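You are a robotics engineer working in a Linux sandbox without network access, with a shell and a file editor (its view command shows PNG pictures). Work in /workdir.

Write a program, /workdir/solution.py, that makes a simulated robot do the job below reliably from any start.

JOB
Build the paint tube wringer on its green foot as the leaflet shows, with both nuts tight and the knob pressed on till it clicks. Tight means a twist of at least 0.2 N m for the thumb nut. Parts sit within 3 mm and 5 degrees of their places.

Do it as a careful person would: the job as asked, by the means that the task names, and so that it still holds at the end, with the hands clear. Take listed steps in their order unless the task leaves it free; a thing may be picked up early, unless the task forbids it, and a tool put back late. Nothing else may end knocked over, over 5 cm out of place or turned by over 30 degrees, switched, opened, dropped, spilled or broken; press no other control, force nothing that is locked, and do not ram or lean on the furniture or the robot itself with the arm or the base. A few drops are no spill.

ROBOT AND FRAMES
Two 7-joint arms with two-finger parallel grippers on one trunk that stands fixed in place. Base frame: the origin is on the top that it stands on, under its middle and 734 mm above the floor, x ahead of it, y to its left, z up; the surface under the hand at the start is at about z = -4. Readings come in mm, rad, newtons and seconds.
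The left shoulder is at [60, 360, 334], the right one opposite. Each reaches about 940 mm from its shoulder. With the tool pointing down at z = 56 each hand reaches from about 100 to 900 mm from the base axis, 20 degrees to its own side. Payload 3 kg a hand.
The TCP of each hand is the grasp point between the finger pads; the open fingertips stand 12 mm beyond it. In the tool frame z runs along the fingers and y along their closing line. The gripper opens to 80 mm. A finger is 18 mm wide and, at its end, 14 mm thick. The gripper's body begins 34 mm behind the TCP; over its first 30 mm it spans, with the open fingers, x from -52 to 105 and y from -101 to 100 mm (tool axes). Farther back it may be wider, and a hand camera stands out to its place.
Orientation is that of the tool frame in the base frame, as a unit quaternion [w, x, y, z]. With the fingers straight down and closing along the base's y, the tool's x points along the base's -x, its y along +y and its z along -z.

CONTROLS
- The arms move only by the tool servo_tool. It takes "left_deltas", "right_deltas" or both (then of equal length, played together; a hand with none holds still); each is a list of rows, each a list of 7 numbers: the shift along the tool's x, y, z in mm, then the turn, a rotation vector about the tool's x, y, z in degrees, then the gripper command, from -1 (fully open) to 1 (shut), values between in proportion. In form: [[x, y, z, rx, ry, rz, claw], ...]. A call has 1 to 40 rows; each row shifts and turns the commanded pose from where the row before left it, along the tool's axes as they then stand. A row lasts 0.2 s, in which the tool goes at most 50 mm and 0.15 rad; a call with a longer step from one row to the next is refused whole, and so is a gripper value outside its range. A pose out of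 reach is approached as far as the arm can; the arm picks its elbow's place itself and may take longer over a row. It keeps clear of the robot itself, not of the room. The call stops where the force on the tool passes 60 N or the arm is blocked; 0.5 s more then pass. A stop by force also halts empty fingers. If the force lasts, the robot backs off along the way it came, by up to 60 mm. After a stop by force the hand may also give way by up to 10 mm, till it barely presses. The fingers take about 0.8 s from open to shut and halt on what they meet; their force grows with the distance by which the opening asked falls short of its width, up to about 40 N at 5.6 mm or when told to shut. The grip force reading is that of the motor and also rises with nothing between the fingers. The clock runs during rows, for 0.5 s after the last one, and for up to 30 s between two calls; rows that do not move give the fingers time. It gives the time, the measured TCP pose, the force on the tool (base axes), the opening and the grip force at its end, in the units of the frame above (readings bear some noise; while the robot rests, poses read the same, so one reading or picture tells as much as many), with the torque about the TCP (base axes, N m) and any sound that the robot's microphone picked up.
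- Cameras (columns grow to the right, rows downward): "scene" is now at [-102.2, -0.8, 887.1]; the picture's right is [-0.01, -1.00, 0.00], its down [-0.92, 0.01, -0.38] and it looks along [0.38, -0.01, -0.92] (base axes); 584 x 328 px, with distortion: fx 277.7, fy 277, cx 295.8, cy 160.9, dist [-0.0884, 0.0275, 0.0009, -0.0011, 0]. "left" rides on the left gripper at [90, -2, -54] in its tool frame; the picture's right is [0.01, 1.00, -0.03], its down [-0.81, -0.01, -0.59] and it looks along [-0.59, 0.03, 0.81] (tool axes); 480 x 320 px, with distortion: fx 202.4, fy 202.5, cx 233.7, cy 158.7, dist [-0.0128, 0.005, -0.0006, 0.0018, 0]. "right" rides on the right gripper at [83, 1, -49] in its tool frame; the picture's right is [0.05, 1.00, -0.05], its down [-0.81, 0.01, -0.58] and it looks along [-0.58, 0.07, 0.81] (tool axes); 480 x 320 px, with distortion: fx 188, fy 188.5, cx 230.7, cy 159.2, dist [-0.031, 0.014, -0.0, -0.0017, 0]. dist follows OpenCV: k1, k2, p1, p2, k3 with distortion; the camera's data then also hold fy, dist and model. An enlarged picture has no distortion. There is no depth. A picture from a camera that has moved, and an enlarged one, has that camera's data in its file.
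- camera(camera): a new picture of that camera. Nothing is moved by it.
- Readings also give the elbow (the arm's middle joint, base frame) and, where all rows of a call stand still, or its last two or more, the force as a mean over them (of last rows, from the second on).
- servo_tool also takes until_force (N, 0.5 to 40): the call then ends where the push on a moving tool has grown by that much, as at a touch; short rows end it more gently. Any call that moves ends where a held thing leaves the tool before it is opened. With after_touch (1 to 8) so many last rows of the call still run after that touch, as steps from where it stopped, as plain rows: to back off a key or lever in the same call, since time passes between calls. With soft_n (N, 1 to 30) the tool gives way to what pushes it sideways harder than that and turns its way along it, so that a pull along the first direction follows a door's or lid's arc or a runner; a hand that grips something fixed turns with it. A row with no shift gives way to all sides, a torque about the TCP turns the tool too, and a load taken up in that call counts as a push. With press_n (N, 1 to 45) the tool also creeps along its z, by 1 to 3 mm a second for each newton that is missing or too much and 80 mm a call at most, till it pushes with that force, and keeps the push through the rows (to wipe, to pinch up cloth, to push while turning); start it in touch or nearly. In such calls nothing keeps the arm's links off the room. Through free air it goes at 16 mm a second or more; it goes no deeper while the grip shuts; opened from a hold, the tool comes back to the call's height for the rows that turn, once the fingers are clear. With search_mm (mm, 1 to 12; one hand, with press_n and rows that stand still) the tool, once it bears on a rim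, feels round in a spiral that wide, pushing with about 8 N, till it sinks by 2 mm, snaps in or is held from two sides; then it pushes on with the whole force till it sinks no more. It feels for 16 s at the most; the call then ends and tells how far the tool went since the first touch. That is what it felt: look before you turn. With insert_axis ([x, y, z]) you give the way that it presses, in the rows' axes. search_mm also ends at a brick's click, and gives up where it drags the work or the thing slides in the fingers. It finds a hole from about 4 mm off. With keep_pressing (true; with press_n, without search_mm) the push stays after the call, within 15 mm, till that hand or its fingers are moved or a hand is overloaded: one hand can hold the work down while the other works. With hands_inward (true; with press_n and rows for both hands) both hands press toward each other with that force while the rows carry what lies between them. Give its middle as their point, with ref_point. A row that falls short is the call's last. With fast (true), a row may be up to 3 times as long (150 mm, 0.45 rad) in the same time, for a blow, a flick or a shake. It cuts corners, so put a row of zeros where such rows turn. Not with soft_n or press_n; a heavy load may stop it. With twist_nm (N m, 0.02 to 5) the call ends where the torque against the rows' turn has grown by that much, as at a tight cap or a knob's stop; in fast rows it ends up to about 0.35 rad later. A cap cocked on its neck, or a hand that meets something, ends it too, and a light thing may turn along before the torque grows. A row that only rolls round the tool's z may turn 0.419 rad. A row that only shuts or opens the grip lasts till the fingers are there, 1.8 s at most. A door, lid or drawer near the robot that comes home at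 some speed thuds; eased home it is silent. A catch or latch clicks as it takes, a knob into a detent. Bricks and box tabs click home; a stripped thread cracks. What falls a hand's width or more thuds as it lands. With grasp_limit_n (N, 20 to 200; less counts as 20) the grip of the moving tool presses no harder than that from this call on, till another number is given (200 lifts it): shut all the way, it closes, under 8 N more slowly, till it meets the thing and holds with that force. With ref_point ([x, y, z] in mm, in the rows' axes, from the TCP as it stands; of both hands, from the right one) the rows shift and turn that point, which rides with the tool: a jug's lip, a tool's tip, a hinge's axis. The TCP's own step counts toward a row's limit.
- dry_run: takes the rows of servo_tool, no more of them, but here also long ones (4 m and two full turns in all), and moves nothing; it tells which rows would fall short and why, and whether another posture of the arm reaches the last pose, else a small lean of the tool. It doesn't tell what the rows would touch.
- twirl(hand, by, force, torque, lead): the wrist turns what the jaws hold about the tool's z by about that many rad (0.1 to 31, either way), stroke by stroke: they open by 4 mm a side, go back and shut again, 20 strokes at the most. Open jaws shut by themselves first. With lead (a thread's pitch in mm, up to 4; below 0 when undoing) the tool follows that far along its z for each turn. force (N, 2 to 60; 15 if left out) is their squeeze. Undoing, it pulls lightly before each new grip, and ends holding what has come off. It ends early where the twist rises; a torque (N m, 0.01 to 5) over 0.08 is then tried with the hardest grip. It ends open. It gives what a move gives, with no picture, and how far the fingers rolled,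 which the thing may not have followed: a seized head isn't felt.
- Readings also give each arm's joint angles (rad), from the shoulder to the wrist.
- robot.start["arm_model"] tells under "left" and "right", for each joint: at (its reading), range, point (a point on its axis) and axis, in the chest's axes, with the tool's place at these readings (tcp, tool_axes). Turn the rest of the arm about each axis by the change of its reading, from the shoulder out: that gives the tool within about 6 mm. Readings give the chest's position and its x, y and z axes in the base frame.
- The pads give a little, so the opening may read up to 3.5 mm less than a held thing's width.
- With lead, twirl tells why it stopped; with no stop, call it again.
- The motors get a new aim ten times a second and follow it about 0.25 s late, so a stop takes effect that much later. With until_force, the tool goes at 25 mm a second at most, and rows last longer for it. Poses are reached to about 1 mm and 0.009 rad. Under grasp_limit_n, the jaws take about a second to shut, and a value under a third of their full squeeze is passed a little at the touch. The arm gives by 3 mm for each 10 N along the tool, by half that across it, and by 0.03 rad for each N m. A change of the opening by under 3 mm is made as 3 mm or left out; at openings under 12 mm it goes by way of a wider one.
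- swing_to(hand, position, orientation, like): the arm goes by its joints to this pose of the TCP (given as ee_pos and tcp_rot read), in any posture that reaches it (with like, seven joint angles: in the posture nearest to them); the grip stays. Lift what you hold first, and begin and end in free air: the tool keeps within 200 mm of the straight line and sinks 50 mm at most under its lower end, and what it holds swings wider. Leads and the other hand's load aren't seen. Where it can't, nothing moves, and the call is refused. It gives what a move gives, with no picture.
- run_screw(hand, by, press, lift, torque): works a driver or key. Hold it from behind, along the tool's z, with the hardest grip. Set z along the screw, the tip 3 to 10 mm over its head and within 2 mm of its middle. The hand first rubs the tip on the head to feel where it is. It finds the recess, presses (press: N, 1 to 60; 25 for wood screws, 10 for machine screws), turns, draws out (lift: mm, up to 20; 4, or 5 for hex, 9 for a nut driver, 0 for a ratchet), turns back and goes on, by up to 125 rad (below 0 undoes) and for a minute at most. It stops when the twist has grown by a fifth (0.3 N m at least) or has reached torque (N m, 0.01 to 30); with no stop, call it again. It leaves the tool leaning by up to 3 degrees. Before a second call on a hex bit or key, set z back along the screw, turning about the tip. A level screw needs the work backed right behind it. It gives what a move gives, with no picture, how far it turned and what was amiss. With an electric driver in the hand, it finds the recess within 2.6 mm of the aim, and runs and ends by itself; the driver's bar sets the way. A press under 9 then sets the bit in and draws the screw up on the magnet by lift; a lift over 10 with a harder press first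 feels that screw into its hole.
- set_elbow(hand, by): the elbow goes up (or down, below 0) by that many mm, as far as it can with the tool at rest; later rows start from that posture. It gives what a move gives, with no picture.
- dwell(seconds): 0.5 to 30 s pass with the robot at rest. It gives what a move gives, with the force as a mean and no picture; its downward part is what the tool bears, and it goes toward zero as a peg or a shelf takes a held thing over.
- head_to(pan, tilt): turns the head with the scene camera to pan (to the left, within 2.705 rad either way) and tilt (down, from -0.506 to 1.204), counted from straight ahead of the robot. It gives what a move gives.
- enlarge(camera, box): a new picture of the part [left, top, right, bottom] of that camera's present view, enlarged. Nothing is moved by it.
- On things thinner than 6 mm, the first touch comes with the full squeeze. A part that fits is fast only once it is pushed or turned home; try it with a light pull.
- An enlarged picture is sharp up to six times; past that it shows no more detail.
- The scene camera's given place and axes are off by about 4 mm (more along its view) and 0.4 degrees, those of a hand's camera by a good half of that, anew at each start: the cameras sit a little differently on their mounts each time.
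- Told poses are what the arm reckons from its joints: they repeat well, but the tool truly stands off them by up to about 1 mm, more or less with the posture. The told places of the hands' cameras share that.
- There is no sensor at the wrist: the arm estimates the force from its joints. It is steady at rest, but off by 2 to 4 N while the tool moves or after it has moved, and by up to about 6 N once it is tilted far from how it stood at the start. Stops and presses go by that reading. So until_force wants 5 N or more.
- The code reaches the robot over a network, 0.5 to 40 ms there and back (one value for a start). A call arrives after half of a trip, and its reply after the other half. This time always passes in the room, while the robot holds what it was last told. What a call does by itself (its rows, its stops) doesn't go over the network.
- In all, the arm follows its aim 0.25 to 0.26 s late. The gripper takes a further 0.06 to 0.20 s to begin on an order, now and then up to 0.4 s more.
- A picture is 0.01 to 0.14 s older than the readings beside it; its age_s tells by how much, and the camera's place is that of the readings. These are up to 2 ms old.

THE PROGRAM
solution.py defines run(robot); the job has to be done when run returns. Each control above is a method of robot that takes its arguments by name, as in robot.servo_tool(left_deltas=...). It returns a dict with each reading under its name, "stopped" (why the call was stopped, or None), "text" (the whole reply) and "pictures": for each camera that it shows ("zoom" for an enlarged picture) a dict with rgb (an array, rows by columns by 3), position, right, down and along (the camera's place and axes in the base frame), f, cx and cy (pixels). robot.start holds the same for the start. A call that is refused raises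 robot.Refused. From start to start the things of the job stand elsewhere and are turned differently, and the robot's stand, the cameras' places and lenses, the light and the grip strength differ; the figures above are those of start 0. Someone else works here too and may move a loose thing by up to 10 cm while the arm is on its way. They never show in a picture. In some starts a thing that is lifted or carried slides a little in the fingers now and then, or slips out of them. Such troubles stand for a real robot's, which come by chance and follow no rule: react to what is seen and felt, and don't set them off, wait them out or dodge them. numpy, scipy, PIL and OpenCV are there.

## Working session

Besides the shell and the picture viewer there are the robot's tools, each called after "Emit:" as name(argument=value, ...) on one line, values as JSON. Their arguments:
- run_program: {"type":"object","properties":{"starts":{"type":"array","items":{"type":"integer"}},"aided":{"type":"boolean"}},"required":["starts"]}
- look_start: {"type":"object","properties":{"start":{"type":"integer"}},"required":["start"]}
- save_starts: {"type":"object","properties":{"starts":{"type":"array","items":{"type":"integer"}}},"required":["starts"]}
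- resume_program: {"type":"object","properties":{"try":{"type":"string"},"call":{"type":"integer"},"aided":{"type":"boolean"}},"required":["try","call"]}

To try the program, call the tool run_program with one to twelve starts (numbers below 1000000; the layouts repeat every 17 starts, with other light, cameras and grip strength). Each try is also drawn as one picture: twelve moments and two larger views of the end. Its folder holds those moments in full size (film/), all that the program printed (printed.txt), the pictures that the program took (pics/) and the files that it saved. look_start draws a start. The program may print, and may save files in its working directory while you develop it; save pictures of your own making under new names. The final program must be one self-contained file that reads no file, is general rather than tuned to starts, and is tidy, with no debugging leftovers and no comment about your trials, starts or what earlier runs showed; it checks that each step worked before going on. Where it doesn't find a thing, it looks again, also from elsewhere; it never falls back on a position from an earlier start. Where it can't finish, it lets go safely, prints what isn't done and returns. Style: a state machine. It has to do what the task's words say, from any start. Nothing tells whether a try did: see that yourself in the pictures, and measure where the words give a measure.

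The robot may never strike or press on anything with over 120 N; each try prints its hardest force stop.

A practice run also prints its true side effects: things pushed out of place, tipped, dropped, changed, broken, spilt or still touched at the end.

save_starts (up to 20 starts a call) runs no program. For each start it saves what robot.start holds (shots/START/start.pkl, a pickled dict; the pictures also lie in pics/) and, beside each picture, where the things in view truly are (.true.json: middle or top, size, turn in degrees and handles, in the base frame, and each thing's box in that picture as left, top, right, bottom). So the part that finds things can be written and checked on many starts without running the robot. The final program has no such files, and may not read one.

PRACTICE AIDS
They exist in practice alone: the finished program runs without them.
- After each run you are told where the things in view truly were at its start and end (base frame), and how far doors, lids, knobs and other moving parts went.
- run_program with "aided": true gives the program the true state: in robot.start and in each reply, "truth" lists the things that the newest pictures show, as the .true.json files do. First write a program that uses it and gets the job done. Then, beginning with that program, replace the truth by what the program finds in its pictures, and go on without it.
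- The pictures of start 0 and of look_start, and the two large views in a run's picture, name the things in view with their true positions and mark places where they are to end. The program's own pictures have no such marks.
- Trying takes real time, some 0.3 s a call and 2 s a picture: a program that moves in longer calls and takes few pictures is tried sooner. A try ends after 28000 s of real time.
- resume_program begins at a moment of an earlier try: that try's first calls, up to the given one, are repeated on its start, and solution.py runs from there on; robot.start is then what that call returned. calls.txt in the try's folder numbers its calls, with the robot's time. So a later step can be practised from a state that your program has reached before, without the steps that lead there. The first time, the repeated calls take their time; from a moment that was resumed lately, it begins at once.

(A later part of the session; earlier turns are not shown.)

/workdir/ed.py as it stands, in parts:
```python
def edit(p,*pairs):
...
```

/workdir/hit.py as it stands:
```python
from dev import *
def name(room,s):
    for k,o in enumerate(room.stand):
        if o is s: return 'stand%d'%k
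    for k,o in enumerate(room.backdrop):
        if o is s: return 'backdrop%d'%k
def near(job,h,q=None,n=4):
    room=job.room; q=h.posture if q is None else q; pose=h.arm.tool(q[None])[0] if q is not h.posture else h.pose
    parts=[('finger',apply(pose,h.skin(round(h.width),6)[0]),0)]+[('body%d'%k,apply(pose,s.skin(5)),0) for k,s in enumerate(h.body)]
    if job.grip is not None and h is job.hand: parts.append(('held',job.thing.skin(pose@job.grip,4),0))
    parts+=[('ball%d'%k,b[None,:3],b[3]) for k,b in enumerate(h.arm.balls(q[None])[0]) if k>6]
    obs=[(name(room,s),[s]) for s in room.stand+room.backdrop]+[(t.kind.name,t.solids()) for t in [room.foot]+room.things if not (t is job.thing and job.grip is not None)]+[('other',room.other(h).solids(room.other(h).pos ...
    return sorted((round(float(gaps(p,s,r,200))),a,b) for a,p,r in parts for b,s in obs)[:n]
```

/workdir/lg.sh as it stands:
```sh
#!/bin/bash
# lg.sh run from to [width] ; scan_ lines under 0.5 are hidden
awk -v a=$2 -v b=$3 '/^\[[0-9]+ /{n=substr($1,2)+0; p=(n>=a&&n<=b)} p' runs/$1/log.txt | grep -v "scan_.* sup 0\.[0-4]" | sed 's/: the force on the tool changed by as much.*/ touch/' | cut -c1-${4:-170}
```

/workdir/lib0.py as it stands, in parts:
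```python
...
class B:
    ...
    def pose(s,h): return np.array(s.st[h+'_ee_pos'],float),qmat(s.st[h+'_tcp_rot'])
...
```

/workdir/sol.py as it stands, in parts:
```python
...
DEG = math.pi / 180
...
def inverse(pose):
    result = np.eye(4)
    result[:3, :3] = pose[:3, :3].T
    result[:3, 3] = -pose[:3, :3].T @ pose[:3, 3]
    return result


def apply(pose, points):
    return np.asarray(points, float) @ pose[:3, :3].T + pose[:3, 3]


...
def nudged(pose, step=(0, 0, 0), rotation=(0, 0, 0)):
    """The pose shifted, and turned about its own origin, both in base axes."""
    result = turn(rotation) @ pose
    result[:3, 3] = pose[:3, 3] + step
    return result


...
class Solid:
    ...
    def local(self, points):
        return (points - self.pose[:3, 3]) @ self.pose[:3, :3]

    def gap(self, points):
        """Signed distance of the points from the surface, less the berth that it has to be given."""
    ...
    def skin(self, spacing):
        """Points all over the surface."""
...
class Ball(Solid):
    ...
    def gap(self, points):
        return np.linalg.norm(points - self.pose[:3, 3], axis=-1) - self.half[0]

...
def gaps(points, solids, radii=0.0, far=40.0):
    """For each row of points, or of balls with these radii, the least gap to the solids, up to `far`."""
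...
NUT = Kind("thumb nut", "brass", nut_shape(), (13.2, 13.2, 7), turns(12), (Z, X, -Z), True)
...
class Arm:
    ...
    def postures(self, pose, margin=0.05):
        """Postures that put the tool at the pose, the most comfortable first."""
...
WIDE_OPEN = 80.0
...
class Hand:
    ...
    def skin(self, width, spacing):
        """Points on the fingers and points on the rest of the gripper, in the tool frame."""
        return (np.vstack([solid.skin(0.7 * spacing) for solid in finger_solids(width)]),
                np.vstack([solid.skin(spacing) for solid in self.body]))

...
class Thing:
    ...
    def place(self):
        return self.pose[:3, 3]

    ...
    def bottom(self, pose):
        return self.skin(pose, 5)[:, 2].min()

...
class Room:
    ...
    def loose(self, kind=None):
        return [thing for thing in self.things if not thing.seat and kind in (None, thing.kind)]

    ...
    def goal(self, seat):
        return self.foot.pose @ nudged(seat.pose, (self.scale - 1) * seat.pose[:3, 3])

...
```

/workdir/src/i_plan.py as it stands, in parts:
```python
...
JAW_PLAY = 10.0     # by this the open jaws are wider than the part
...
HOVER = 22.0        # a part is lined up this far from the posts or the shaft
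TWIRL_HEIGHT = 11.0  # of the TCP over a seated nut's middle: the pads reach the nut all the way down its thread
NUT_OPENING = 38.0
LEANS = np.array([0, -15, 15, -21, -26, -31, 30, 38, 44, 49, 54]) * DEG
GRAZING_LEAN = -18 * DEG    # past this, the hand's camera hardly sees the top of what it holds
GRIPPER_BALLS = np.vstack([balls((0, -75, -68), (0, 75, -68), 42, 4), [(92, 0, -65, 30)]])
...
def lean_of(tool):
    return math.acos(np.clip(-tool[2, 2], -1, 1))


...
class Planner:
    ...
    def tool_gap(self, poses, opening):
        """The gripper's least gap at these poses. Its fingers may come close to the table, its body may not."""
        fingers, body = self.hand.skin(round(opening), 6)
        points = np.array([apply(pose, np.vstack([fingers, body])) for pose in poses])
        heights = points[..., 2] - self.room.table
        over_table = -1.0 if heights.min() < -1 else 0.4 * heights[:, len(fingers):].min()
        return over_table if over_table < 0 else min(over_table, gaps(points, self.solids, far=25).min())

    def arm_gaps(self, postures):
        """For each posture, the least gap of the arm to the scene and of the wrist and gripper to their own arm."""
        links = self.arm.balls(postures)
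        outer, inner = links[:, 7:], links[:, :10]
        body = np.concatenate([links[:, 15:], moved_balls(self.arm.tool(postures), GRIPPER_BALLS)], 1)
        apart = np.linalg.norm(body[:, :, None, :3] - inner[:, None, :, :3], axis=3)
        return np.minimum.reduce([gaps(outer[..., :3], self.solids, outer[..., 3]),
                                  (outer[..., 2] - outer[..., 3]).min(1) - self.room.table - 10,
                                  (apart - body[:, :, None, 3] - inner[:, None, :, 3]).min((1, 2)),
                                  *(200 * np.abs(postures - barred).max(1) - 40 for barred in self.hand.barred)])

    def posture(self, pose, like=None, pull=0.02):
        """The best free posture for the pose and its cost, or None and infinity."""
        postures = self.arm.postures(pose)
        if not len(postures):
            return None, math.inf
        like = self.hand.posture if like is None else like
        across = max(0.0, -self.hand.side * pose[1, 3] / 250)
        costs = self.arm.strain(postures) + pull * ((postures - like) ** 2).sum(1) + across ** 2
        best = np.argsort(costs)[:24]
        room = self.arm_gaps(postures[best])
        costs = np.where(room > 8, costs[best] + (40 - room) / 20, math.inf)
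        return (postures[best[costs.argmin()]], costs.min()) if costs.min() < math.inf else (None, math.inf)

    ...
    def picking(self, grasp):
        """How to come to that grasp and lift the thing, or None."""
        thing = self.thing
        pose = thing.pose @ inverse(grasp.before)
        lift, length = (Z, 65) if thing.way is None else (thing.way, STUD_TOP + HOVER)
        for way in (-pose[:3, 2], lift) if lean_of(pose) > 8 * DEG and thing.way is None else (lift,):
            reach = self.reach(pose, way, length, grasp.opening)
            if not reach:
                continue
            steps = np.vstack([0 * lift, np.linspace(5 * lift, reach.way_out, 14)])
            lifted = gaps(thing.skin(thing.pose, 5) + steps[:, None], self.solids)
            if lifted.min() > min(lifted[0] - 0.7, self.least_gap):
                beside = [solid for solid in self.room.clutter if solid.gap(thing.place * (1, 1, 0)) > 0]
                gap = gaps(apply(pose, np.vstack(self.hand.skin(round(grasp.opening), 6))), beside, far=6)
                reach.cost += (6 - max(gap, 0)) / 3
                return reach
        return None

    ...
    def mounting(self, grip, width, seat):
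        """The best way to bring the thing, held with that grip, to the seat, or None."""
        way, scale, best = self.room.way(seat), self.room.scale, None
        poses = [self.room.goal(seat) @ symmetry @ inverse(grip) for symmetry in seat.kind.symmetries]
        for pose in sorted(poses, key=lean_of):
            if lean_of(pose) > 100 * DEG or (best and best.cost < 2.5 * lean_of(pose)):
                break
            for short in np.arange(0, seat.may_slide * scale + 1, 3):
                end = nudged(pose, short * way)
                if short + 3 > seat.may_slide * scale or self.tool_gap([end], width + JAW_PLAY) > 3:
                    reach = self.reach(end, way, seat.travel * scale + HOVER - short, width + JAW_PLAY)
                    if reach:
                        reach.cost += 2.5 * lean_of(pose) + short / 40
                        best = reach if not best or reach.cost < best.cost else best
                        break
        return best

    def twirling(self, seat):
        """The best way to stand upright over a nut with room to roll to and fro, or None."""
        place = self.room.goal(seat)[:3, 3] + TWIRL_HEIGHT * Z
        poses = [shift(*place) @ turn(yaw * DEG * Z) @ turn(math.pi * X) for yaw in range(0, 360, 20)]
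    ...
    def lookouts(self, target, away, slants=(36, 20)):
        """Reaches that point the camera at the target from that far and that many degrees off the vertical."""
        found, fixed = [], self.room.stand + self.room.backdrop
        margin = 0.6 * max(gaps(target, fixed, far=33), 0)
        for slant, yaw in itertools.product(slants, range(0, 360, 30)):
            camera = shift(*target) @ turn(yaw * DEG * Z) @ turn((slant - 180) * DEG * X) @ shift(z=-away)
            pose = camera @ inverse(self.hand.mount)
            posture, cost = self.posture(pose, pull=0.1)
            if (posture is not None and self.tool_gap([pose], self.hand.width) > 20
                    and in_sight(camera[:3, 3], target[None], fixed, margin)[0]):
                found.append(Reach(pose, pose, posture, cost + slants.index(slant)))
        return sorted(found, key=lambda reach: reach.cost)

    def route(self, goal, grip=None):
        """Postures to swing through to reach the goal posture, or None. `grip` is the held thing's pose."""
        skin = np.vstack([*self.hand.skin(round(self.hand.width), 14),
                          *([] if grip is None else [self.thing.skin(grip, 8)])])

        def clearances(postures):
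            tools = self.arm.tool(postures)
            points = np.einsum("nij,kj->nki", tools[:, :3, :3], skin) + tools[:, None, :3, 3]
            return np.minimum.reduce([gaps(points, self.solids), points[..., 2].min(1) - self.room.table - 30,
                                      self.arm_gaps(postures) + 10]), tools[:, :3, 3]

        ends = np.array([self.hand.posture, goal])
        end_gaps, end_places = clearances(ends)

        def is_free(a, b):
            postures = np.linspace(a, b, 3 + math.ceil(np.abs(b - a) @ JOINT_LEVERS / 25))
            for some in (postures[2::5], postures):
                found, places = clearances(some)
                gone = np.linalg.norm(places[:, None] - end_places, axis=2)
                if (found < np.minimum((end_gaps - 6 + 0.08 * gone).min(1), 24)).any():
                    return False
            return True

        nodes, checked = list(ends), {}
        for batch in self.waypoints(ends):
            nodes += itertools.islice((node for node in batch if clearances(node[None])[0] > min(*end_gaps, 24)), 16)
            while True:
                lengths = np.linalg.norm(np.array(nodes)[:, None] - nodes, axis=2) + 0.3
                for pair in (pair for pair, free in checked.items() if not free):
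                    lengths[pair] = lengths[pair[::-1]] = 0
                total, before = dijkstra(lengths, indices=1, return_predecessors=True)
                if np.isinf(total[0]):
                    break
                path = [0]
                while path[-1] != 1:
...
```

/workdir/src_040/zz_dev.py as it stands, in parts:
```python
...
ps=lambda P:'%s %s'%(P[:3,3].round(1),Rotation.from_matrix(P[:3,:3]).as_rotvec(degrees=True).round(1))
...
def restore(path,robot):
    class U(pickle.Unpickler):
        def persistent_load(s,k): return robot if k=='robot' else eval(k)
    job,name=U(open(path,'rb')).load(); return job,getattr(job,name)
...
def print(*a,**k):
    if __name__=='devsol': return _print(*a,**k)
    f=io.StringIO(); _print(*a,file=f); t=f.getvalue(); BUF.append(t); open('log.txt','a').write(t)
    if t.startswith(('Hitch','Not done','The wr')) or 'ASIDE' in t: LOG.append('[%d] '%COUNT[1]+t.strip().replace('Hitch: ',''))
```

View /tmp/s.png

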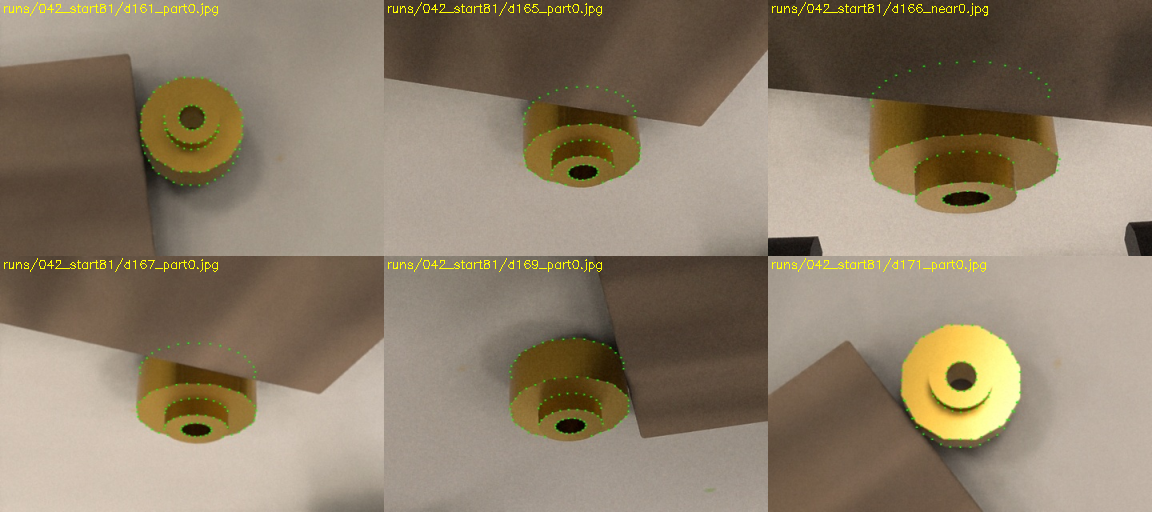

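```bash
cd /workdir; cat > /tmp/e.py <<'E'
from ed import *
edit('i_plan.py',
('''        """For each posture, the least gap of the arm to the scene and of the wrist and gripper to their own arm."""
''','''        """For each posture, the arm's gaps to the scene, the table, itself and the postures that it would not take."""
'''),
(('        return np.minimum.reduce([gaps(outer','\n    def posture('),
'''        unlike = np.abs(postures[:, None] - np.reshape(self.hand.barred, (-1, 7))).max(2).min(1, initial=1)
        return np.column_stack([gaps(outer[..., :3], self.solids, outer[..., 3]),
                                (outer[..., 2] - outer[..., 3]).min(1) - self.room.table - 10,
                                (apart - body[:, :, None, 3] - inner[:, None, :, 3]).min((1, 2)), 200 * unlike - 40])
'''),
("room = self.arm_gaps(postures[best])","room = self.arm_gaps(postures[best]).min(1)"),
('''            return np.minimum.reduce([gaps(points, self.solids), points[..., 2].min(1) - self.room.table - 30,
                                      self.arm_gaps(postures) + 10]), tools[:, :3, 3]
''','''            return np.column_stack([gaps(points, self.room.stand), gaps(points, others),
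                                    points[..., 2].min(1) - self.room.table - 30,
                                    self.arm_gaps(postures) + 10]), tools[:, :3, 3]
'''),
('''        """Postures to swing through to reach the goal posture, or None. `grip` is the held thing's pose."""
''','''        """Postures to swing through to reach the goal posture, or None. `grip` is the held thing's pose.

        Each kind of gap has to be ample, but near an end at which it is not.
        """
        others = [solid for solid in self.solids if solid not in self.room.stand]
'''),
('''        end_gaps, end_places = clearances(ends)
''','''        end_gaps, end_places = clearances(ends)
        least = end_gaps - np.clip(end_gaps - 10, 2, 6)
'''),
('''                gone = np.linalg.norm(places[:, None] - end_places, axis=2)
                if (found < np.minimum((end_gaps - 6 + 0.08 * gone).min(1), 24)).any():
''','''                gone = np.linalg.norm(places[:, None] - end_places, axis=2, keepdims=True)
                if (found < (least + 0.08 * gone).min(1, initial=AMPLE)).any():
'''),
('''            nodes += itertools.islice((node for node in batch if clearances(node[None])[0] > min(*end_gaps, 24)), 16)
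''','''            nodes += itertools.islice((node for node in batch if is_free(node, node)), 16)
'''),
("NUT_OPENING = 38.0\n","NUT_OPENING = 38.0\nAMPLE = 24.0        # the gap that a swinging arm keeps\n"),
('''            if (posture is not None and self.tool_gap([pose], self.hand.width) > 20
''','''            if (posture is not None and min(self.tool_gap([pose], width) for width in (self.hand.width, WIDE_OPEN)) > 20
'''),
)
E
cat ed.py; python3 - < /tmp/e.py; sed -n 100,116p src/i_plan.py; cat > /tmp/a.py <<'E'
from hit import *
job,state=restore('runs/042_start81/job0565.pkl',None)
room=job.room; t=[t for t in room.loose(NUT) if abs(t.place[0]-373)<10][0]; print(ps(t.pose),t.bottom(t.pose)-room.table)
for s in room.clutter:
    if s.gap(t.place)<60: print(ps(s.pose),s.half,s.gap(t.place*(1,1,0)),s.local(t.place))
E
python3 - < /tmp/a.py
```

```text
def edit(p,*pairs):
    p='/workdir/src/'+p; s=open(p).read()
    for a,b in pairs:
        if isinstance(a,tuple):
            i=s.index(a[0]); j=s.index(a[1],i); s=s[:i]+b+s[j:]
        else:
            assert s.count(a)==1,(s.count(a),a); s=s.replace(a,b)
    open(p,'w').write(s)
        return over_table if over_table < 0 else min(over_table, gaps(points, self.solids, far=25).min())

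    def arm_gaps(self, postures):
        """For each posture, the arm's gaps to the scene, the table, itself and the postures that it would not take."""
        links = self.arm.balls(postures)
        outer, inner = links[:, 7:], links[:, :10]
        body = np.concatenate([links[:, 15:], moved_balls(self.arm.tool(postures), GRIPPER_BALLS)], 1)
        apart = np.linalg.norm(body[:, :, None, :3] - inner[:, None, :, :3], axis=3)
        unlike = np.abs(postures[:, None] - np.reshape(self.hand.barred, (-1, 7))).max(2).min(1, initial=1)
        return np.column_stack([gaps(outer[..., :3], self.solids, outer[..., 3]),
                                (outer[..., 2] - outer[..., 3]).min(1) - self.room.table - 10,
                                (apart - body[:, :, None, 3] - inner[:, None, :, 3]).min((1, 2)), 200 * unlike - 40])

    def posture(self, pose, like=None, pull=0.02):
        """The best free posture for the pose and its cost, or None and infinity."""
        postures = self.arm.postures(pose)
        if not len(postures):
[372.8 -55.7   0.3] [175.9  37.    0.5] 2.0358140293142855
[ 346.7 -176.4   -9.4] [ 0.   0.  62.4] [105.52  60.92   8.  ] 13.625482246891721 [119.08  32.66   9.67]
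[ 346.4 -175.9   -9.4] [ 0.   0.  62.5] [106.18  60.35   8.  ] 12.792250217025584 [118.9   31.97   9.67]
```

```bash
cd /workdir; cat > /tmp/e.py <<'E'
from ed import *
edit('i_plan.py',
("reach.cost += (6 - max(gap, 0)) / 3","reach.cost += (6 - gap) ** 2 / 14"),
(('        """The best way to bring the thing, held with that grip','        return best\n\n    def twirling'),
'''        """The best way to bring the thing, held with that grip, to the seat, or None.

        No finger may end up behind the thing, and the gripper's body has to stay higher than the boards.
        """
        way, scale, best = self.room.way(seat), self.room.scale, None
        poses = [self.room.goal(seat) @ symmetry @ inverse(grip) for symmetry in seat.kind.symmetries]
        for pose in sorted((pose for pose in poses if abs(pose[:3, 1] @ way) < 0.4), key=lean_of):
            if lean_of(pose) > 100 * DEG or (best and best.cost < 2.5 * lean_of(pose)):
                break
            height = apply(pose, self.hand.skin(0, 6)[1])[:, 2].min() - self.room.table
            for short in np.arange(max(20 - height, 0), seat.may_slide * scale + 1, 3):
                end = nudged(pose, short * way)
                if short + 3 > seat.may_slide * scale or self.tool_gap([end], width + JAW_PLAY) > 3:
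                    reach = self.reach(end, way, seat.travel * scale + HOVER - short, width + JAW_PLAY)
                    if reach:
                        reach.cost += 2.5 * lean_of(pose) + short / 40
                        best = reach if not best or reach.cost < best.cost else best
                        break
'''))
E
python3 - < /tmp/e.py; python3 build.py; (python3 - 0 1 2 3 4 5 6 7 < plantest.py > /tmp/p1.txt 2>&1 & python3 - 8 9 10 11 12 13 14 15 16 < plantest.py > /tmp/p2.txt 2>&1; wait); cat /tmp/p1.txt /tmp/p2.txt
```

```text
0 14s 3s r0/0:2.4[24] r0/0:5.6[42] l15/21:5.3[22] l0/0:2.7[31] r0/0:3.5[41] l0/0:1.4[22] l0/0:2.8[22] l0/0:5.2[32] r0/0:0.4[22] l15/15:5.0[32] l0/0:5.1[42] r15/15:4.6[12]
1 24s 5s l0/0:4.9[32] l30/30:5.9[25] l0/0:2.9[22] l0/0:2.9[32] l0/0:3.0[32] l0/15:1.3[22] r0/0:2.0[32] l0/0:2.0[42] r0/0:0.6[22] l15/15:5.9[52] r30/30:7.0[13] r15/21:8.2[23]
2 51s 6s PRE ASIDE(top block [ 196. -456.] r30/30:10.6[12] ->[ 396. -605.]) r30/30:7.7[22] r49/49:13.1[21] r0/15:6.4[21] r0/0:4.3[26] r30/30:7.3[11] r0/15:2.0[22] r0/0:3.4[16] r0/0:9.3[26] r15/15:3.9[12] r0/0:5.8[12] r38/38:7.6[22] r15/15:2.5[11]
3 59s 3s PRE ASIDE(drive roller [ 390. -133.] ->[ 390. -133.]) l15/15:8.2[33] l15/15:7.4[22] ASIDE(drive roller [ 390. -133.] ->[ 390. -133.]) FAIL(drive roller [ 389.78 -133.42]) r15/15:5.1[12] r15/15:5.8[21] r15/15:2.7[22] r15/15:4.7[12] l0/0:5.3[22] r15/15:3.6[12] r0/0:5.0[22] r15/15:7.6[12] r15/21:6.3[31]
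4 22s 4s PRE ASIDE(top block [363.   6.] l15/15:5.9[31] ->[288. -87.]) l0/0:4.1[22] r0/0:4.4[32] r0/0:3.6[42] l0/0:2.5[11] l0/0:2.6[22] l0/0:1.6[22] l0/0:0.6[21] l0/0:1.2[32] l0/0:0.7[22] r15/15:4.8[21] l15/15:7.3[41] r30/33:4.0[24]
5 19s 4s r0/0:2.8[41] l44/44:6.4[22] r0/0:5.4[52] l0/0:3.3[32] r0/0:3.5[32] l15/0:1.5[11] r0/0:1.0[22] r0/0:3.7[32] l0/0:1.2[32] l0/0:3.4[32] l21/21:11.8[41] r15/15:4.4[22]
6 19s 4s l0/0:5.0[23] r15/15:5.4[32] l0/0:3.6[22] r0/0:4.2[22] l0/0:4.4[32] l0/0:1.1[22] r15/15:5.0[32] r30/30:5.6[54] r0/0:0.6[22] r0/0:4.0[12] l15/15:4.5[33] r33/33:5.1[21]
7 13s 3s r15/15:5.6[12] r44/44:5.2[13] r0/15:2.7[22] l0/0:3.6[21] r0/0:2.6[21] l0/15:2.2[21] r30/30:5.6[11] l0/0:5.1[22] r0/0:1.2[12] l0/0:4.7[22] r15/15:5.0[12] r15/33:6.2[12]
8 18s 3s r0/0:5.0[42] r15/15:7.2[32] r0/0:5.3[32] r0/0:2.0[33] l15/15:2.7[32] l0/0:0.5[22] l0/0:1.1[22] l15/15:6.6[32] l0/0:2.0[41] r0/0:3.9[22] r0/0:3.6[22] r21/15:5.9[12]
9 17s 3s l0/0:3.6[23] r0/0:4.3[32] l0/15:2.8[22] l15/15:3.5[22] l15/15:4.0[22] l0/0:1.3[21] r0/0:1.7[21] l0/0:2.8[32] r0/0:0.6[22] l0/0:4.3[42] r30/30:6.3[12] r30/33:3.6[23]
10 12s 4s l0/0:3.4[22] r0/0:3.4[32] l0/0:3.8[22] l0/0:4.3[32] l15/15:4.5[22] l0/0:0.8[21] r0/0:2.6[42] l0/0:4.1[32] l0/0:2.1[42] l0/0:3.9[32] l15/15:4.9[32] r30/33:3.7[11]
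11 25s 4s l0/0:3.1[22] l30/30:5.9[34] l0/15:2.5[22] r15/15:4.3[32] l15/15:6.0[31] l0/15:1.5[23] r0/0:2.9[61] r49/49:13.4[12] r0/0:0.5[22] r0/0:5.6[32] r15/15:8.2[22] r30/33:4.8[23]
12 13s 4s l0/0:2.8[32] l0/0:4.9[42] r0/0:3.8[22] r44/44:5.9[16] r0/0:6.0[42] r0/0:0.7[22] l0/0:1.0[22] l0/0:1.7[31] r0/0:0.9[22] r15/15:4.2[21] l15/15:4.4[33] l15/21:3.3[22]
13 23s 4s l0/0:2.6[22] r0/0:3.8[32] l15/21:4.1[12] l15/15:4.4[34] r15/15:6.8[43] l0/0:3.1[11] r0/0:2.4[32] r15/15:6.5[32] r0/0:0.8[23] r0/0:3.3[33] r0/0:5.2[21] r15/21:3.2[21]
14 29s 8s r0/0:4.1[22] r15/15:6.9[32] r0/0:3.4[32] l0/0:3.9[51] l38/38:8.0[12] l0/15:2.8[41] r0/0:2.2[22] r15/15:5.5[42] l15/15:2.9[12] l15/15:4.5[32] l38/38:7.7[32] l21/21:4.4[12]
15 18s 3s r0/0:3.3[21] r15/15:5.8[43] r0/0:4.0[52] l0/0:2.8[22] l15/15:4.9[32] l0/0:1.2[11] r0/0:2.5[42] l0/0:6.4[22] l0/0:0.6[32] r0/0:4.4[22] r15/15:5.1[24] r15/21:2.5[22]
16 20s 8s r0/0:5.3[22] l0/0:5.5[42] l0/0:2.3[25] l0/0:3.2[32] r0/0:3.9[51] l0/15:1.8[25] r0/0:1.8[22] r0/0:2.3[41] r0/0:0.6[22] l0/0:3.6[22] r15/15:4.3[23] r15/21:6.4[15]
```

```bash
cd /workdir; ./lg.sh 042_start87 335 400 150| grep -v "recover$\|choose$"; echo ======; ./lg.sh 042_start83 695 758 150| grep -v "recover$\|choose$"
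```

```text
[336 1049s] grasp
   099 near top block d [0.3 0.1 0.3] [ 0.2 -0.  -0.3] sup 0.93/150 
[342 1056s] carry
   100 held top block d [-0.1  0.2 -0.5] [0.1 0.1 0.1] sup 0.81/123 -0.138
[345 1071s] align
   101 held top block d [0.  0.4 0.1] [ 0.5 -0.1 -0.1] sup 0.79/124 -0.138
   102 foot foot d [-0.6 -0.2 -0.2] [0.1 0.1 0.1] sup 0.75/381 0.84/273 0.782
[350 1084s] lower
   STOP servo_tool stopped in row 11 (left hand) touch
   advanced 24.2 [0.2 2.2 1.9]
   103 held top block d [-0.5 -0.2 -0.2] [-0.2  0.  -0. ] sup 0.76/137 -0.138
   STOP servo_tool stopped in row 5 (left hand) touch
   advanced 24.6 [ 0.1  1.1 -0.5]
   104 held top block d [0.3 0.1 0.2] [ 0.3 -0.   0.1] sup 0.78/124 -0.138
   lowered [ 0.1 -0.4 24.8] [-0.3  0.3 -0.1] [ 0.1  1.1 -0.5]
Hitch: the left top block caught on its way down.
[358 1108s] carry
   105 held top block d [ 0.2 -0.2  0. ] [-0.1 -0.   0. ] sup 0.81/123 -0.138
[360 1114s] align
   106 held top block d [0.2 0.4 0. ] [ 0.1 -0.  -0. ] sup 0.81/125 -0.138
   107 foot foot d [-0.5 -0.2 -0.2] [0.1 0.  0.1] sup 0.76/381 0.83/273 0.781
[365 1123s] lower
   STOP servo_tool stopped in row 10 (left hand) touch
   advanced 26.4 [2.2 1.5 3.6]
   108 held top block d [-0.5 -0.2  0.1] [-0.1  0.  -0. ] sup 0.75/124 -0.138
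   STOP servo_tool stopped in row 6 (left hand) touch
   advanced 26.4 [1.1 1.3 1.5]
   109 held top block d [-0.3 -0.3  0. ] [ 0.2 -0.   0.1] sup 0.76/136 -0.138
   lowered [-0.6  0.9 26.5] [-0.  -0.1  0.4] [1.1 1.3 1.5]
Hitch: the left top block caught on its way down.
[373 1143s] carry
   110 held top block d [0.7 0.4 0.1] [ 0.   0.1 -0.1] sup 0.78/124 -0.138
[375 1149s] align
   111 held top block d [ 0.  -0.1 -0.1] [-0.  -0.   0.1] sup 0.78/124 -0.138
   112 foot foot d [-0.6 -0.1 -0.1] [0.1 0.1 0.1] sup 0.75/386 0.83/277 0.775
[380 1161s] lower
   STOP servo_tool stopped in row 6 (left hand) touch
   advanced 41.4 [1.6 2.6 0.8]
   113 held top block d [-0.3 -0.  -0.2] [0.  0.1 0.1] sup 0.81/124 -0.138
   STOP servo_tool stopped in row 5 (left hand) touch
   advanced 40.7 [0.8 1.3 3.6]
   114 held top block d [-0.2 -0.1  0.1] [ 0.   0.  -0.2] sup 0.74/124 -0.138
   lowered [ 0.1 -0.4 40.8] [-0.  -0.2 -0.1] [0.8 1.3 3.6]
Hitch: the left top block caught on its way down.
[388 1182s] carry
   115 held top block d [0.  0.1 0.1] [-0.1  0.  -0.1] sup 0.81/124 -0.138
[390 1190s] align
   116 held top block d [0.3 0.  0.1] [ 0.  -0.   0.1] sup 0.75/124 -0.138
   117 foot foot d [-0.6 -0.1 -0.2] [0.1 0.  0.1] sup 0.75/382 0.82/273 0.774
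[395 1201s] lower
   advanced 16.1 [0.7 0.5 2.7]
   advanced 0.9 [-0.5 -3.   5.7]
   118 held top block d [ 0.  -0.1 -0.1] [ 0.3  0.  -0. ] sup 0.68/89 -0.138
   lowered [0.2 1.4 0.8] [-0.1 -0.2 -0.1] [-0.5 -3.   5.7]
[400 1218s] check
   119 foot foot d [-0.4 -0.3 -0.4] [0.1 0.  0.1] sup 0.74/401 0.76/290 0.747
   120 check top block d [-0.4  0.7  0.9] [ 1.3 -0.3  0. ] sup 0.88/113 
======
[697 2012s] align
   182 held knob d [-0.1 -0.1  0.1] [ 0.   0.  -0.1] sup 0.87/161 -0.372
   183 foot foot d [ 0.  -0.2 -0.1] [ 0.  0. -0.] sup 0.13/9 0.17/11 0.156
[702 2015s] press_knob
   STOP servo_tool stopped in row 38 (right hand) touch
   advanced 19.0 [-0.7  0.9 -0.2]
   STOP servo_tool stopped in row 2 (right hand): it sank and bears again, or is held from two sides; the commanded pose is now the measured one
   felt 1.276249537838833 [-1.4 -0.9 -0.9] False
   STOP servo_tool stopped in row 11 (right hand) touch
    heard: snap
   advanced -1.1 [-2.4  0.4 -1. ]
[708 2051s] check
   184 foot foot d [ 0.  -0.4 -0.2] [ 0.  0. -0.] sup 0.04/6 0.10/8 0.073
   185 check knob d [ 0.4 -3.6  0.2] [0.5 0.  0.1] sup 0.98/43 
   186 foot foot d [ 0.   0.5 -0.3] [-0.1  0.   0. ] sup 0.87/216 0.77/104 0.849
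   187 check knob d [ 0.5 -3.  -0.2] [0.4 0.1 0.4] sup 0.63/120 
   188 foot foot d [-0.4  0.2 -0.4] [-0.1  0.2 -0. ] sup 0.88/220 0.77/109 0.848
   189 check knob d [ 0.9 -3.6  0.7] [ 0.5  0.  -0.2] sup 0.62/120 
[729 2069s] reject
Hitch: the knob is not fast in its place.
[730 2070s] approach knob [346.   2.  40.] left cost 3.1 lean 30
[732 2072s] inspect
   190 part knob d [-0.4  1.  -0.6] [-0.1 -0.  -0.7] sup 1.08/25 0.515
[734 2073s] grasp
   191 near knob d [ 0.1 -0.8  1.4] [-0.3 -0.   0.6] sup 0.87/161 
    heard: pop
[739 2082s] carry
   192 held knob d [0.4 0.8 0.8] [-0.  -0.   0.2] sup 0.84/145 -0.372
[741 2084s] align
   193 held knob d [-0.3  0.1  0. ] [-0. -0.  0.] sup 0.84/141 -0.372
   194 foot foot d [-0.5 -0.2 -0. ] [-0.2 -0.1  0.1] sup 0.81/146 0.70/131 0.759
[746 2088s] press_knob
   STOP servo_tool stopped in row 19 (left hand) touch
   advanced 19.1 [ 0.5 -3.4 -0.3]
   STOP servo_tool stopped in row 2 (left hand): it sank and bears again, or is held from two sides; the commanded pose is now the measured one
   felt 1.5830861882299674 [ 0.5 -3.3  0.1] False
    heard: snap
   advanced -1.6 [  6.5 -39.3  -5.9]
[752 2121s] check
   195 foot foot d [-0.3  0.3  0.1] [-0.   0.   0.1] sup 0.76/115 0.71/99 0.745
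   196 check knob d [ 0.1 -1.4  0.2] [ 0.4  0.  -0.1] sup 0.96/129 
[756 2123s] accept
[756 2123s] finish
The wringer is built.
```

```bash
cd /workdir; ./lg.sh 042_start88 108 200 150| grep -v "recover$\|choose$"; echo ======; ./lg.sh 042_start88 820 850 150| grep -v "recover$\|choose$"
```

```text
[111 474s] approach right brass saddle [148. -75.  11.] right cost 9.2 lean 44
[116 493s] inspect
   033 part top block d [-1.7  0.1  2.6] [-0.4 -0.4  0.4] sup 0.91/162 0.873
   034 part brass saddle d [-1.  -0.8  0.2] [-0.4  0.4  0.2] sup 0.71/185 0.622
[119 502s] grasp
   035 near brass saddle d [-0.   0.1 -0.3] [ 0.2 -0.1 -0.1] sup 0.77/181 
[125 510s] carry
   036 held brass saddle d [-0.2  0.1 -0.1] [-0.6  0.1 -0.5] sup 0.81/157 -0.044
Hitch: the brass saddle has to be taken anew.
[127 519s] carry
   037 held brass saddle d [ 0.  0. -0.] [ 0.  -0.   0.1] sup 0.79/157 -0.044
[129 530s] set_down
   038 held brass saddle d [-0.3 -0.2 -0.5] [-0.1 -0.1  0.1] sup 0.85/156 -0.044
   STOP servo_tool stopped in row 3 (right hand): the held thing left the tool; the commanded pose is now the measured one
Hitch: the hand was stopped on its way.
[134 540s] survey
   039 scan_brass brass saddle [359.1  -9.5   9.6] [  0.2   0.3 131. ] sup 0.88/187 [0.83 0.33 1.  ]
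[144 552s] approach right brass saddle [359.  -9.  10.] left cost 7.9 lean 0
[148 557s] inspect
   041 part brass saddle d [ 0.1  1.3 -0.1] [ 0.2 -0.3  0.2] sup 0.96/167 0.951
[150 558s] grasp
   042 near brass saddle d [ 0.1 -0.  -0.2] [-0.1  0.1 -0. ] sup 0.95/165 
[156 565s] carry
   043 held brass saddle d [-0.4  0.1  0.2] [ 0.3 -0.4 -0.1] sup 0.92/137 0.028
   STOP swing_to stopped (left hand): the held thing left the tool; the commanded pose is now the measured one
    heard: thud, thud
Hitch: the brass saddle slipped out of the fingers.
[162 576s] survey
   044 scan_brass brass saddle [ 380.5 -283.5   13. ] [ 28.7 111.2 111.1] sup 0.90/106 [0.52 0.07 1.  ]
   045 scan_brass brass saddle [ 380.4 -283.6   12.9] [ 28.6 111.2 111. ] sup 0.89/106 [0.51 0.3  1.  ]
   046 scan_brass brass saddle [ 380.4 -283.5   13.1] [ 28.6 111.2 111. ] sup 0.87/106 [0.49 0.08 1.  ]
   047 scan_brass brass saddle [ 380.2 -283.4   13.3] [ 28.6 111.1 111.1] sup 0.88/106 [0.5  0.26 1.  ]
   049 scan_brass brass saddle [ 380.4 -283.6   12.9] [ 28.5 111.2 111.1] sup 0.88/106 [0.51 0.1  1.  ]
   050 scan_brass brass saddle [ 380.5 -283.7   12.7] [ 28.6 111.2 111. ] sup 0.90/106 [0.52 0.28 1.  ]
   051 scan_brass brass saddle [ 380.5 -283.6   13. ] [ 28.8 111.2 111. ] sup 0.88/106 [0.51 0.16 1.  ]
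   052 scan_brass brass saddle [ 380.5 -283.5   13.1] [ 28.7 111.2 111. ] sup 0.88/106 [0.5 0.3 1. ]
[179 612s] search
   053 scan_brass brass saddle [ 380.1 -284.    13.6] [ 28.3 111.1 110.4] sup 0.84/162 [0.77 0.14 1.  ]
[185 625s] reconsider
   055 part spacer block d [ 1.  -0.2  0.3] [ 0.2  0.2 -0.6] sup 0.78/193 0.732
   056 part brass saddle d [-1.   0.4  1.7] [ 0.1  0.3 -0. ] sup 0.87/159 0.833
   057 part brass saddle d [ 0.6 -0.1 -0.5] [ 0.5  0.6 -0. ] sup 0.85/125 0.737
Hitch: no hand can get at the brass saddle.
[192 649s] drag
   STOP servo_tool stopped in row 6 (right hand) touch
   058 part spacer block d [11.3 -3.6  0.6] [-0.9 -0.6  6. ] sup 0.89/171 0.856
   059 part brass saddle d [ -1.8   0.2 -13.8] [ 1.2 -3.7  0. ] sup 0.78/162 0.625
======
[820 2333s] check
   220 foot foot d [0.6 0.1 0. ] [ 0.1 -0.2  0. ] sup 0.83/71 0.31/20 0.672
   221 check thumb nut d [-0.  -0.   0.5] [ 0.3 -0.1  1. ] sup 0.90/59 
[824 2335s] accept
[824 2336s] approach knob [ 342. -595.   23.] right cost 7.2 lean 17
[831 2344s] inspect
   222 part knob d [ 0.4  0.6 -0.7] [ 1.3 -0.5 -1.2] sup 0.89/182 0.842
[833 2345s] grasp
   223 near knob d [-0.1 -0.2  1.1] [ 0.1 -0.   0.2] sup 0.78/174 
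[839 2352s] carry
   224 held knob d [ 0.2 -0.6  0.3] [-0.2  0.1  0.4] sup 0.83/165 -0.546
[841 2356s] align
   225 held knob d [ 1.   0.6 -3.2] [5.8 0.4 1.5] sup 0.81/166 -0.546
   226 foot foot d [-0.3  0.1 -0.1] [-0.  -0.   0.1] sup 0.70/47 0.64/45 0.738
Hitch: the knob has slid in the fingers.
[846 2359s] carry
   227 held knob d [0. 0. 0.] [ 0.1  0.  -0. ] sup 0.82/166 -0.546
Hitch: the knob has to be taken anew.
[848 2361s] carry
   228 held knob d [ 0. -0. -0.] [-0. -0.  0.] sup 0.79/166 -0.546
```

```bash
cd /workdir; ./lg.sh 042_start71 530 590 150| grep -v "recover$\|choose$"; R=runs/042_start71; python3 mont.py /tmp/s.png $R/d064_*.jpg $R/d067_*.jpg $R/d077_*.jpg $R/d088_*.jpg $R/d103_*.jpg $R/d118_*.jpg -c 3 -s 0.8; sed -n 1,200p src/c_vision.py
```

```text
[531 992s] survey
[538 998s] search
   146 scan_brass brass saddle [ 270.9 -290.6   10. ] [ 94.1 -49.3 -19.3] sup 0.93/173 [0.78 0.27 1.  ]
[565 1083s] approach ASIDE brass saddle [ 271. -291.   10.] left cost 29.4 lean 13
[568 1093s] inspect
   147 part brass saddle d [-2.7 -1.5  0.3] [-0.6  1.7 -0.7] sup 0.89/153 0.881
[570 1095s] grasp
   148 near brass saddle d [ 0.1 -0.4 -0. ] [-0.5 -0.2  0.2] sup 0.84/150 
[576 1101s] carry
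   149 held brass saddle d [-0.1  0.3  0.3] [ 0.7 -0.1 -0.3] sup 0.92/134 -0.035
[579 1111s] set_down
   150 held brass saddle d [ 0.2 -0.4  0. ] [-0.2  0.1  0.1] sup 0.94/130 -0.035
   STOP servo_tool stopped in row 7 (left hand) touch
   151 part brass saddle d [-0.7 -0.1 -1.1] [0.1 0.1 0.3] sup 0.91/154 0.906
[585 1220s] approach left brass saddle [284. -24.   1.] right cost 8.5 lean 0

# ---------------------------------------------------------------------------------------- edge fitting

class View:
    """A picture without distortion, its camera's pose, and the solids known to stand before it."""

    def __init__(self, picture, pose):
        self.rgb, self.pose, self.blockers = np.asarray(picture["rgb"]), pose, []
        self.f, self.centre = picture["f"], np.array([picture["cx"], picture["cy"]])
        self.eye = pose[:3, 3]
        self.size = np.array(self.rgb.shape[1::-1])
        smooth = cv2.GaussianBlur(self.rgb.astype(np.float32), (0, 0), 0.8)
        self.slopes = [cv2.Scharr(smooth, -1, *order, scale=1 / 32) for order in ((1, 0), (0, 1))]
        grain = float(np.median(np.linalg.norm(self.slopes[0][::3, ::3], axis=2)))
        self.faint = 2.5 * grain + 0.02 * cv2.blur(smooth.mean(2), (9, 9))
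        self.charts = {}

    def project(self, points):
        local = (points - self.eye) @ self.pose[:3, :3]
        depth = np.maximum(local[..., 2:], 1.0)
        return self.f * local[..., :2] / depth + self.centre

    def rays(self, pixels):
        flat = (np.asarray(pixels, float) - self.centre) / self.f
        return unit(flat @ self.pose[:3, :2].T + self.pose[:3, 2])

    def on_level(self, pixels, height):
        rays = self.rays(pixels)
        return self.eye + rays * (height - self.eye[2]) / np.minimum(rays[..., 2:], -1e-3)

    def pixels_per_mm(self, point):
        return self.f / max((point - self.eye) @ self.pose[:3, 2], 1.0)

    def behind(self, solids, place=None, radius=0.0):
        """The same view with these solids before it too, as far as they may hide anything near the place."""
        if place is None:
            ray = self.rays(self.size / 2)
            spread = math.acos(min(ray @ self.rays((0, 0)), ray @ self.rays(self.size)))
        else:
            ray, spread = unit(place - self.eye), math.asin(min(radius / np.linalg.norm(place - self.eye), 1))
        result = copy.copy(self)
        result.blockers = list(self.blockers)
        for solid in solids:
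            line = solid.pose[:3, 3] - self.eye
            share = np.linalg.norm(solid.half) / np.linalg.norm(line)
            if share >= 1 or unit(line) @ ray > math.cos(spread + math.asin(share)):
                result.blockers.append(solid)
        return result

    def shows(self, points, grow=0.5):
        pixels = self.project(points)
        return ((pixels > 3) & (pixels < self.size - 4)).all(1) & in_sight(self.eye, points, self.blockers, grow)

    def trace(self, shape, pose):
        """The visible edge points of the shape, with their pixels and their normals in the picture."""
        points, tangents = shape.outline(apply(inverse(pose), self.eye))
        points, tangents = apply(pose, points), tangents @ pose[:3, :3].T
        shown = self.shows(points)
        points, tangents = points[shown], tangents[shown]
        pixels = self.project(points)
        along = unit(self.project(points + 0.1 * tangents) - pixels)
        return points, pixels, along[:, ::-1] * (1, -1)

    def edges_across(self, pixels, normals, reach):
        """Offsets and strengths (0 to 1) of the picture's edges that cross each normal."""
        offsets = np.arange(-reach - 1, reach + 2, dtype=float)
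        spots = (pixels[:, None] + offsets[:, None] * normals[:, None]).astype(np.float32)
        gx, gy, faint = [cv2.remap(image, spots, None, cv2.INTER_LINEAR, borderMode=cv2.BORDER_REPLICATE)
                         for image in (*self.slopes, self.faint)]
        across = np.linalg.norm(gx * normals[:, None, :1] + gy * normals[:, None, 1:], axis=2)
        aligned = across ** 2 / ((gx ** 2 + gy ** 2).sum(2) + 1e-6)
        before, here, after = across[:, :-2], across[:, 1:-1], across[:, 2:]
        strength = (across ** 2 / (across ** 2 + faint ** 2 + 1e-6)) ** 2 * np.clip((aligned - 0.7) / 0.2, 0, 1)
        fine = np.clip(0.5 * (after - before) / (2 * here - before - after + 1e-6), -0.5, 0.5)
        return offsets[1:-1] + fine, strength[:, 1:-1] * ((here >= before) & (here > after))

    def nearness(self, step):
        """For eight directions, on a grid of that step, how near an edge across that direction is."""
        if step not in self.charts:
            gx, gy = self.slopes
            xx, xy, yy = (gx * gx).sum(2), (gx * gy).sum(2), (gy * gy).sum(2)
            angle, slope = 0.5 * np.arctan2(2 * xy, xx - yy), np.sqrt(xx + yy) / (self.faint + 1e-3)
            vector = [np.clip(100 * slope * wave(angle), -2e4, 2e4).astype(np.int16) for wave in (np.cos, np.sin)]
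            ridge = cv2.Canny(*vector, 70, 110, L2gradient=True) > 0
            layers = []
            for direction in np.arange(8) * math.pi / 8:
                aligned = ridge & (np.abs(np.cos(angle - direction)) > math.cos(22 * DEG))
                away = [cv2.distanceTransform(np.uint8(~edges), cv2.DIST_L2, 3)[::step, ::step]
                        for edges in (aligned, aligned & (slope > 3))]
                layers.append(np.exp(-0.5 * (np.minimum(away, 99) / (1.5 * step)) ** 2).mean(0))
            self.charts[step] = np.array(layers)
        return self.charts[step]

    def sensitivity(self, points, pixels, normals):
        """By how many pixels each point moves along its normal for 1 mm along each base axis."""
        depth = (points - self.eye) @ self.pose[:3, 2]
        local = np.column_stack([self.f * normals, -((pixels - self.centre) * normals).sum(1)])
        return local @ self.pose[:3, :3].T / depth[:, None]


def support(shape, pose, views, slack=0.25, unseen=0.0):
    """The share of the shape's edges that the pictures bear out, with edges along and across it counting alike.

    Edges that fall together count once. Those and edges that are out of sight count as missing with weight `unseen`.
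    """
    found, due = np.zeros((2, 2)), np.eye(2)
    for view in views:
        _, pixels, normals = view.trace(shape, pose)
        density = view.pixels_per_mm(pose[:3, 3])
        near, apart = max(0.9, slack * density), pixels - pixels[:, None]
        shares = 1 / ((np.abs(apart @ normals[..., None])[..., 0] < near) & (np.abs(normals @ normals.T) > 0.9)
                      & (np.linalg.norm(apart, axis=2) < 0.5 * shape.spacing * density)).sum(1)
        hidden = len(shape.outline(apply(inverse(pose), view.eye))[0]) - shares.sum()
        due += normals.T * shares @ normals + np.eye(2) * max(unseen * hidden, 25 - shares.sum()) / 2
        if len(pixels):
            offsets, strength = view.edges_across(pixels, normals, math.ceil(near))
            found += normals.T * shares * np.minimum(2 * (strength * (np.abs(offsets) < near)).max(1), 1) @ normals
    return float(np.trace(np.linalg.solve(due, found)) / 2 / shape.clarity)


def slide(shape, poses, view, reach, normal=Z, count=4, grain=0.5):
    """Slides each pose by up to `reach` mm, square to the normal, to match the picture; gives the best."""
    density = view.pixels_per_mm(poses[0][:3, 3])
    step = max(1, round(grain * density))
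    span = min(math.ceil(reach * density / step), 70)
    charts = np.pad(view.nearness(step), ((0, 0), (span, span + 1), (span, span + 1)))
    windows = np.lib.stride_tricks.sliding_window_view(charts, (2 * span + 1,) * 2, (1, 2))
    found = []
    for pose in poses:
        _, pixels, normals = view.trace(shape, pose)
        column, row = np.round(pixels / step).astype(int).T
        direction = np.round(np.arctan2(normals[:, 1], normals[:, 0]) * 8 / math.pi).astype(int) % 8
        scores = windows[direction, row, column].sum(0) / max(len(pixels), 30)
        best = np.array(np.unravel_index(scores.argmax(), scores.shape))[::-1]
        ray = view.rays(view.project(pose[:3, 3]) + step * (best - span))
        middle = view.eye + ray * ((pose[:3, 3] - view.eye) @ normal) / (ray @ normal)
        found.append((scores.max(), nudged(pose, middle - pose[:3, 3]) if len(pixels) else pose))
    return [pose for _, pose in sorted(found, key=lambda pair: -pair[0])[:count]]


def fit(shape, pose, views, doubt, reach=3.0):
    """Draws the shape onto the pictures' edges from within `reach` mm; gives its pose and its growth.

    `doubt` has as columns the ways in which the pose may be off, each as shift (3), turn (3), growth (1).
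    """
    state, first, growth = np.zeros(doubt.shape[1]), pose, 1.0
    for span in (reach, reach / 2, reach / 4, 0.0):
        rows, offsets, strengths, spans = [], [], [], []
        pixel_spans = [max(3, round(span * view.pixels_per_mm(pose[:3, 3]))) for view in views]
        for view, pixel_span in zip(views, pixel_spans):
            points, pixels, normals = view.trace(shape.scaled(growth), pose)
            if len(points):
                pull, arm = view.sensitivity(points, pixels, normals), points - pose[:3, 3]
                rows.append(np.column_stack([pull, np.cross(arm, pull), (arm * pull).sum(1)]) @ doubt)
                offset, strength = view.edges_across(pixels, normals, min(max(pixel_spans), 80))
                offsets.append(offset)
                strengths.append(strength)
                spans.append(np.full(len(points), pixel_span))
        if not rows:
            break
        rows, offsets, strengths, spans = map(np.concatenate, (rows, offsets, strengths, spans))
        offsets = offsets + (rows @ state)[:, None]
        for share in np.geomspace(0.5, 0.17, 8):
            width = share * spans
            weights = strengths * np.exp(-0.5 * ((offsets - (rows @ state)[:, None]) / width[:, None]) ** 2)
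            total = weights.sum(1)
            wanted = (weights * offsets).sum(1) / (total + 1e-9)
            weighted = rows.T * (total / (total + 0.2) / (2.5 * width) ** 2)
            state = np.linalg.solve(weighted @ rows + np.eye(len(state)), weighted @ wanted)
        change = doubt @ state
        pose, growth = nudged(first, change[:3], change[3:6]), 1 + change[6]
    return pose, growth


def best_of(sightings):
    """The sighting with the most support. A sighting is a support and a pose."""
    return max(sightings, key=lambda sighting: sighting[0])


def best_fit(shape, seeds, views, doubt, reach=3.0, unseen=0.0):
    """The best sighting among the fits from these seeds."""
    poses = [fit(shape, seed, views, doubt, reach)[0] for seed in seeds]
    return best_of((support(shape, pose, views, unseen=unseen), pose) for pose in poses)


def nearer_and_farther(pose, view):
    return [nudged(pose, step * unit(pose[:3, 3] - view.eye)) for step in (0, -2, 2, -4, 4, -7, 7)]


def doubts(step, degrees, growth=0.0, axes=np.eye(4)):
    """The `doubt` of a fit, from shifts along and turns about the axes of a pose."""
    result = np.zeros((7, 7))
    result[:3, :3] = axes[:3, :3] * step
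    result[3:6, 3:6] = axes[:3, :3] * np.multiply(degrees, DEG)
    result[6, 6] = growth
    return result
```

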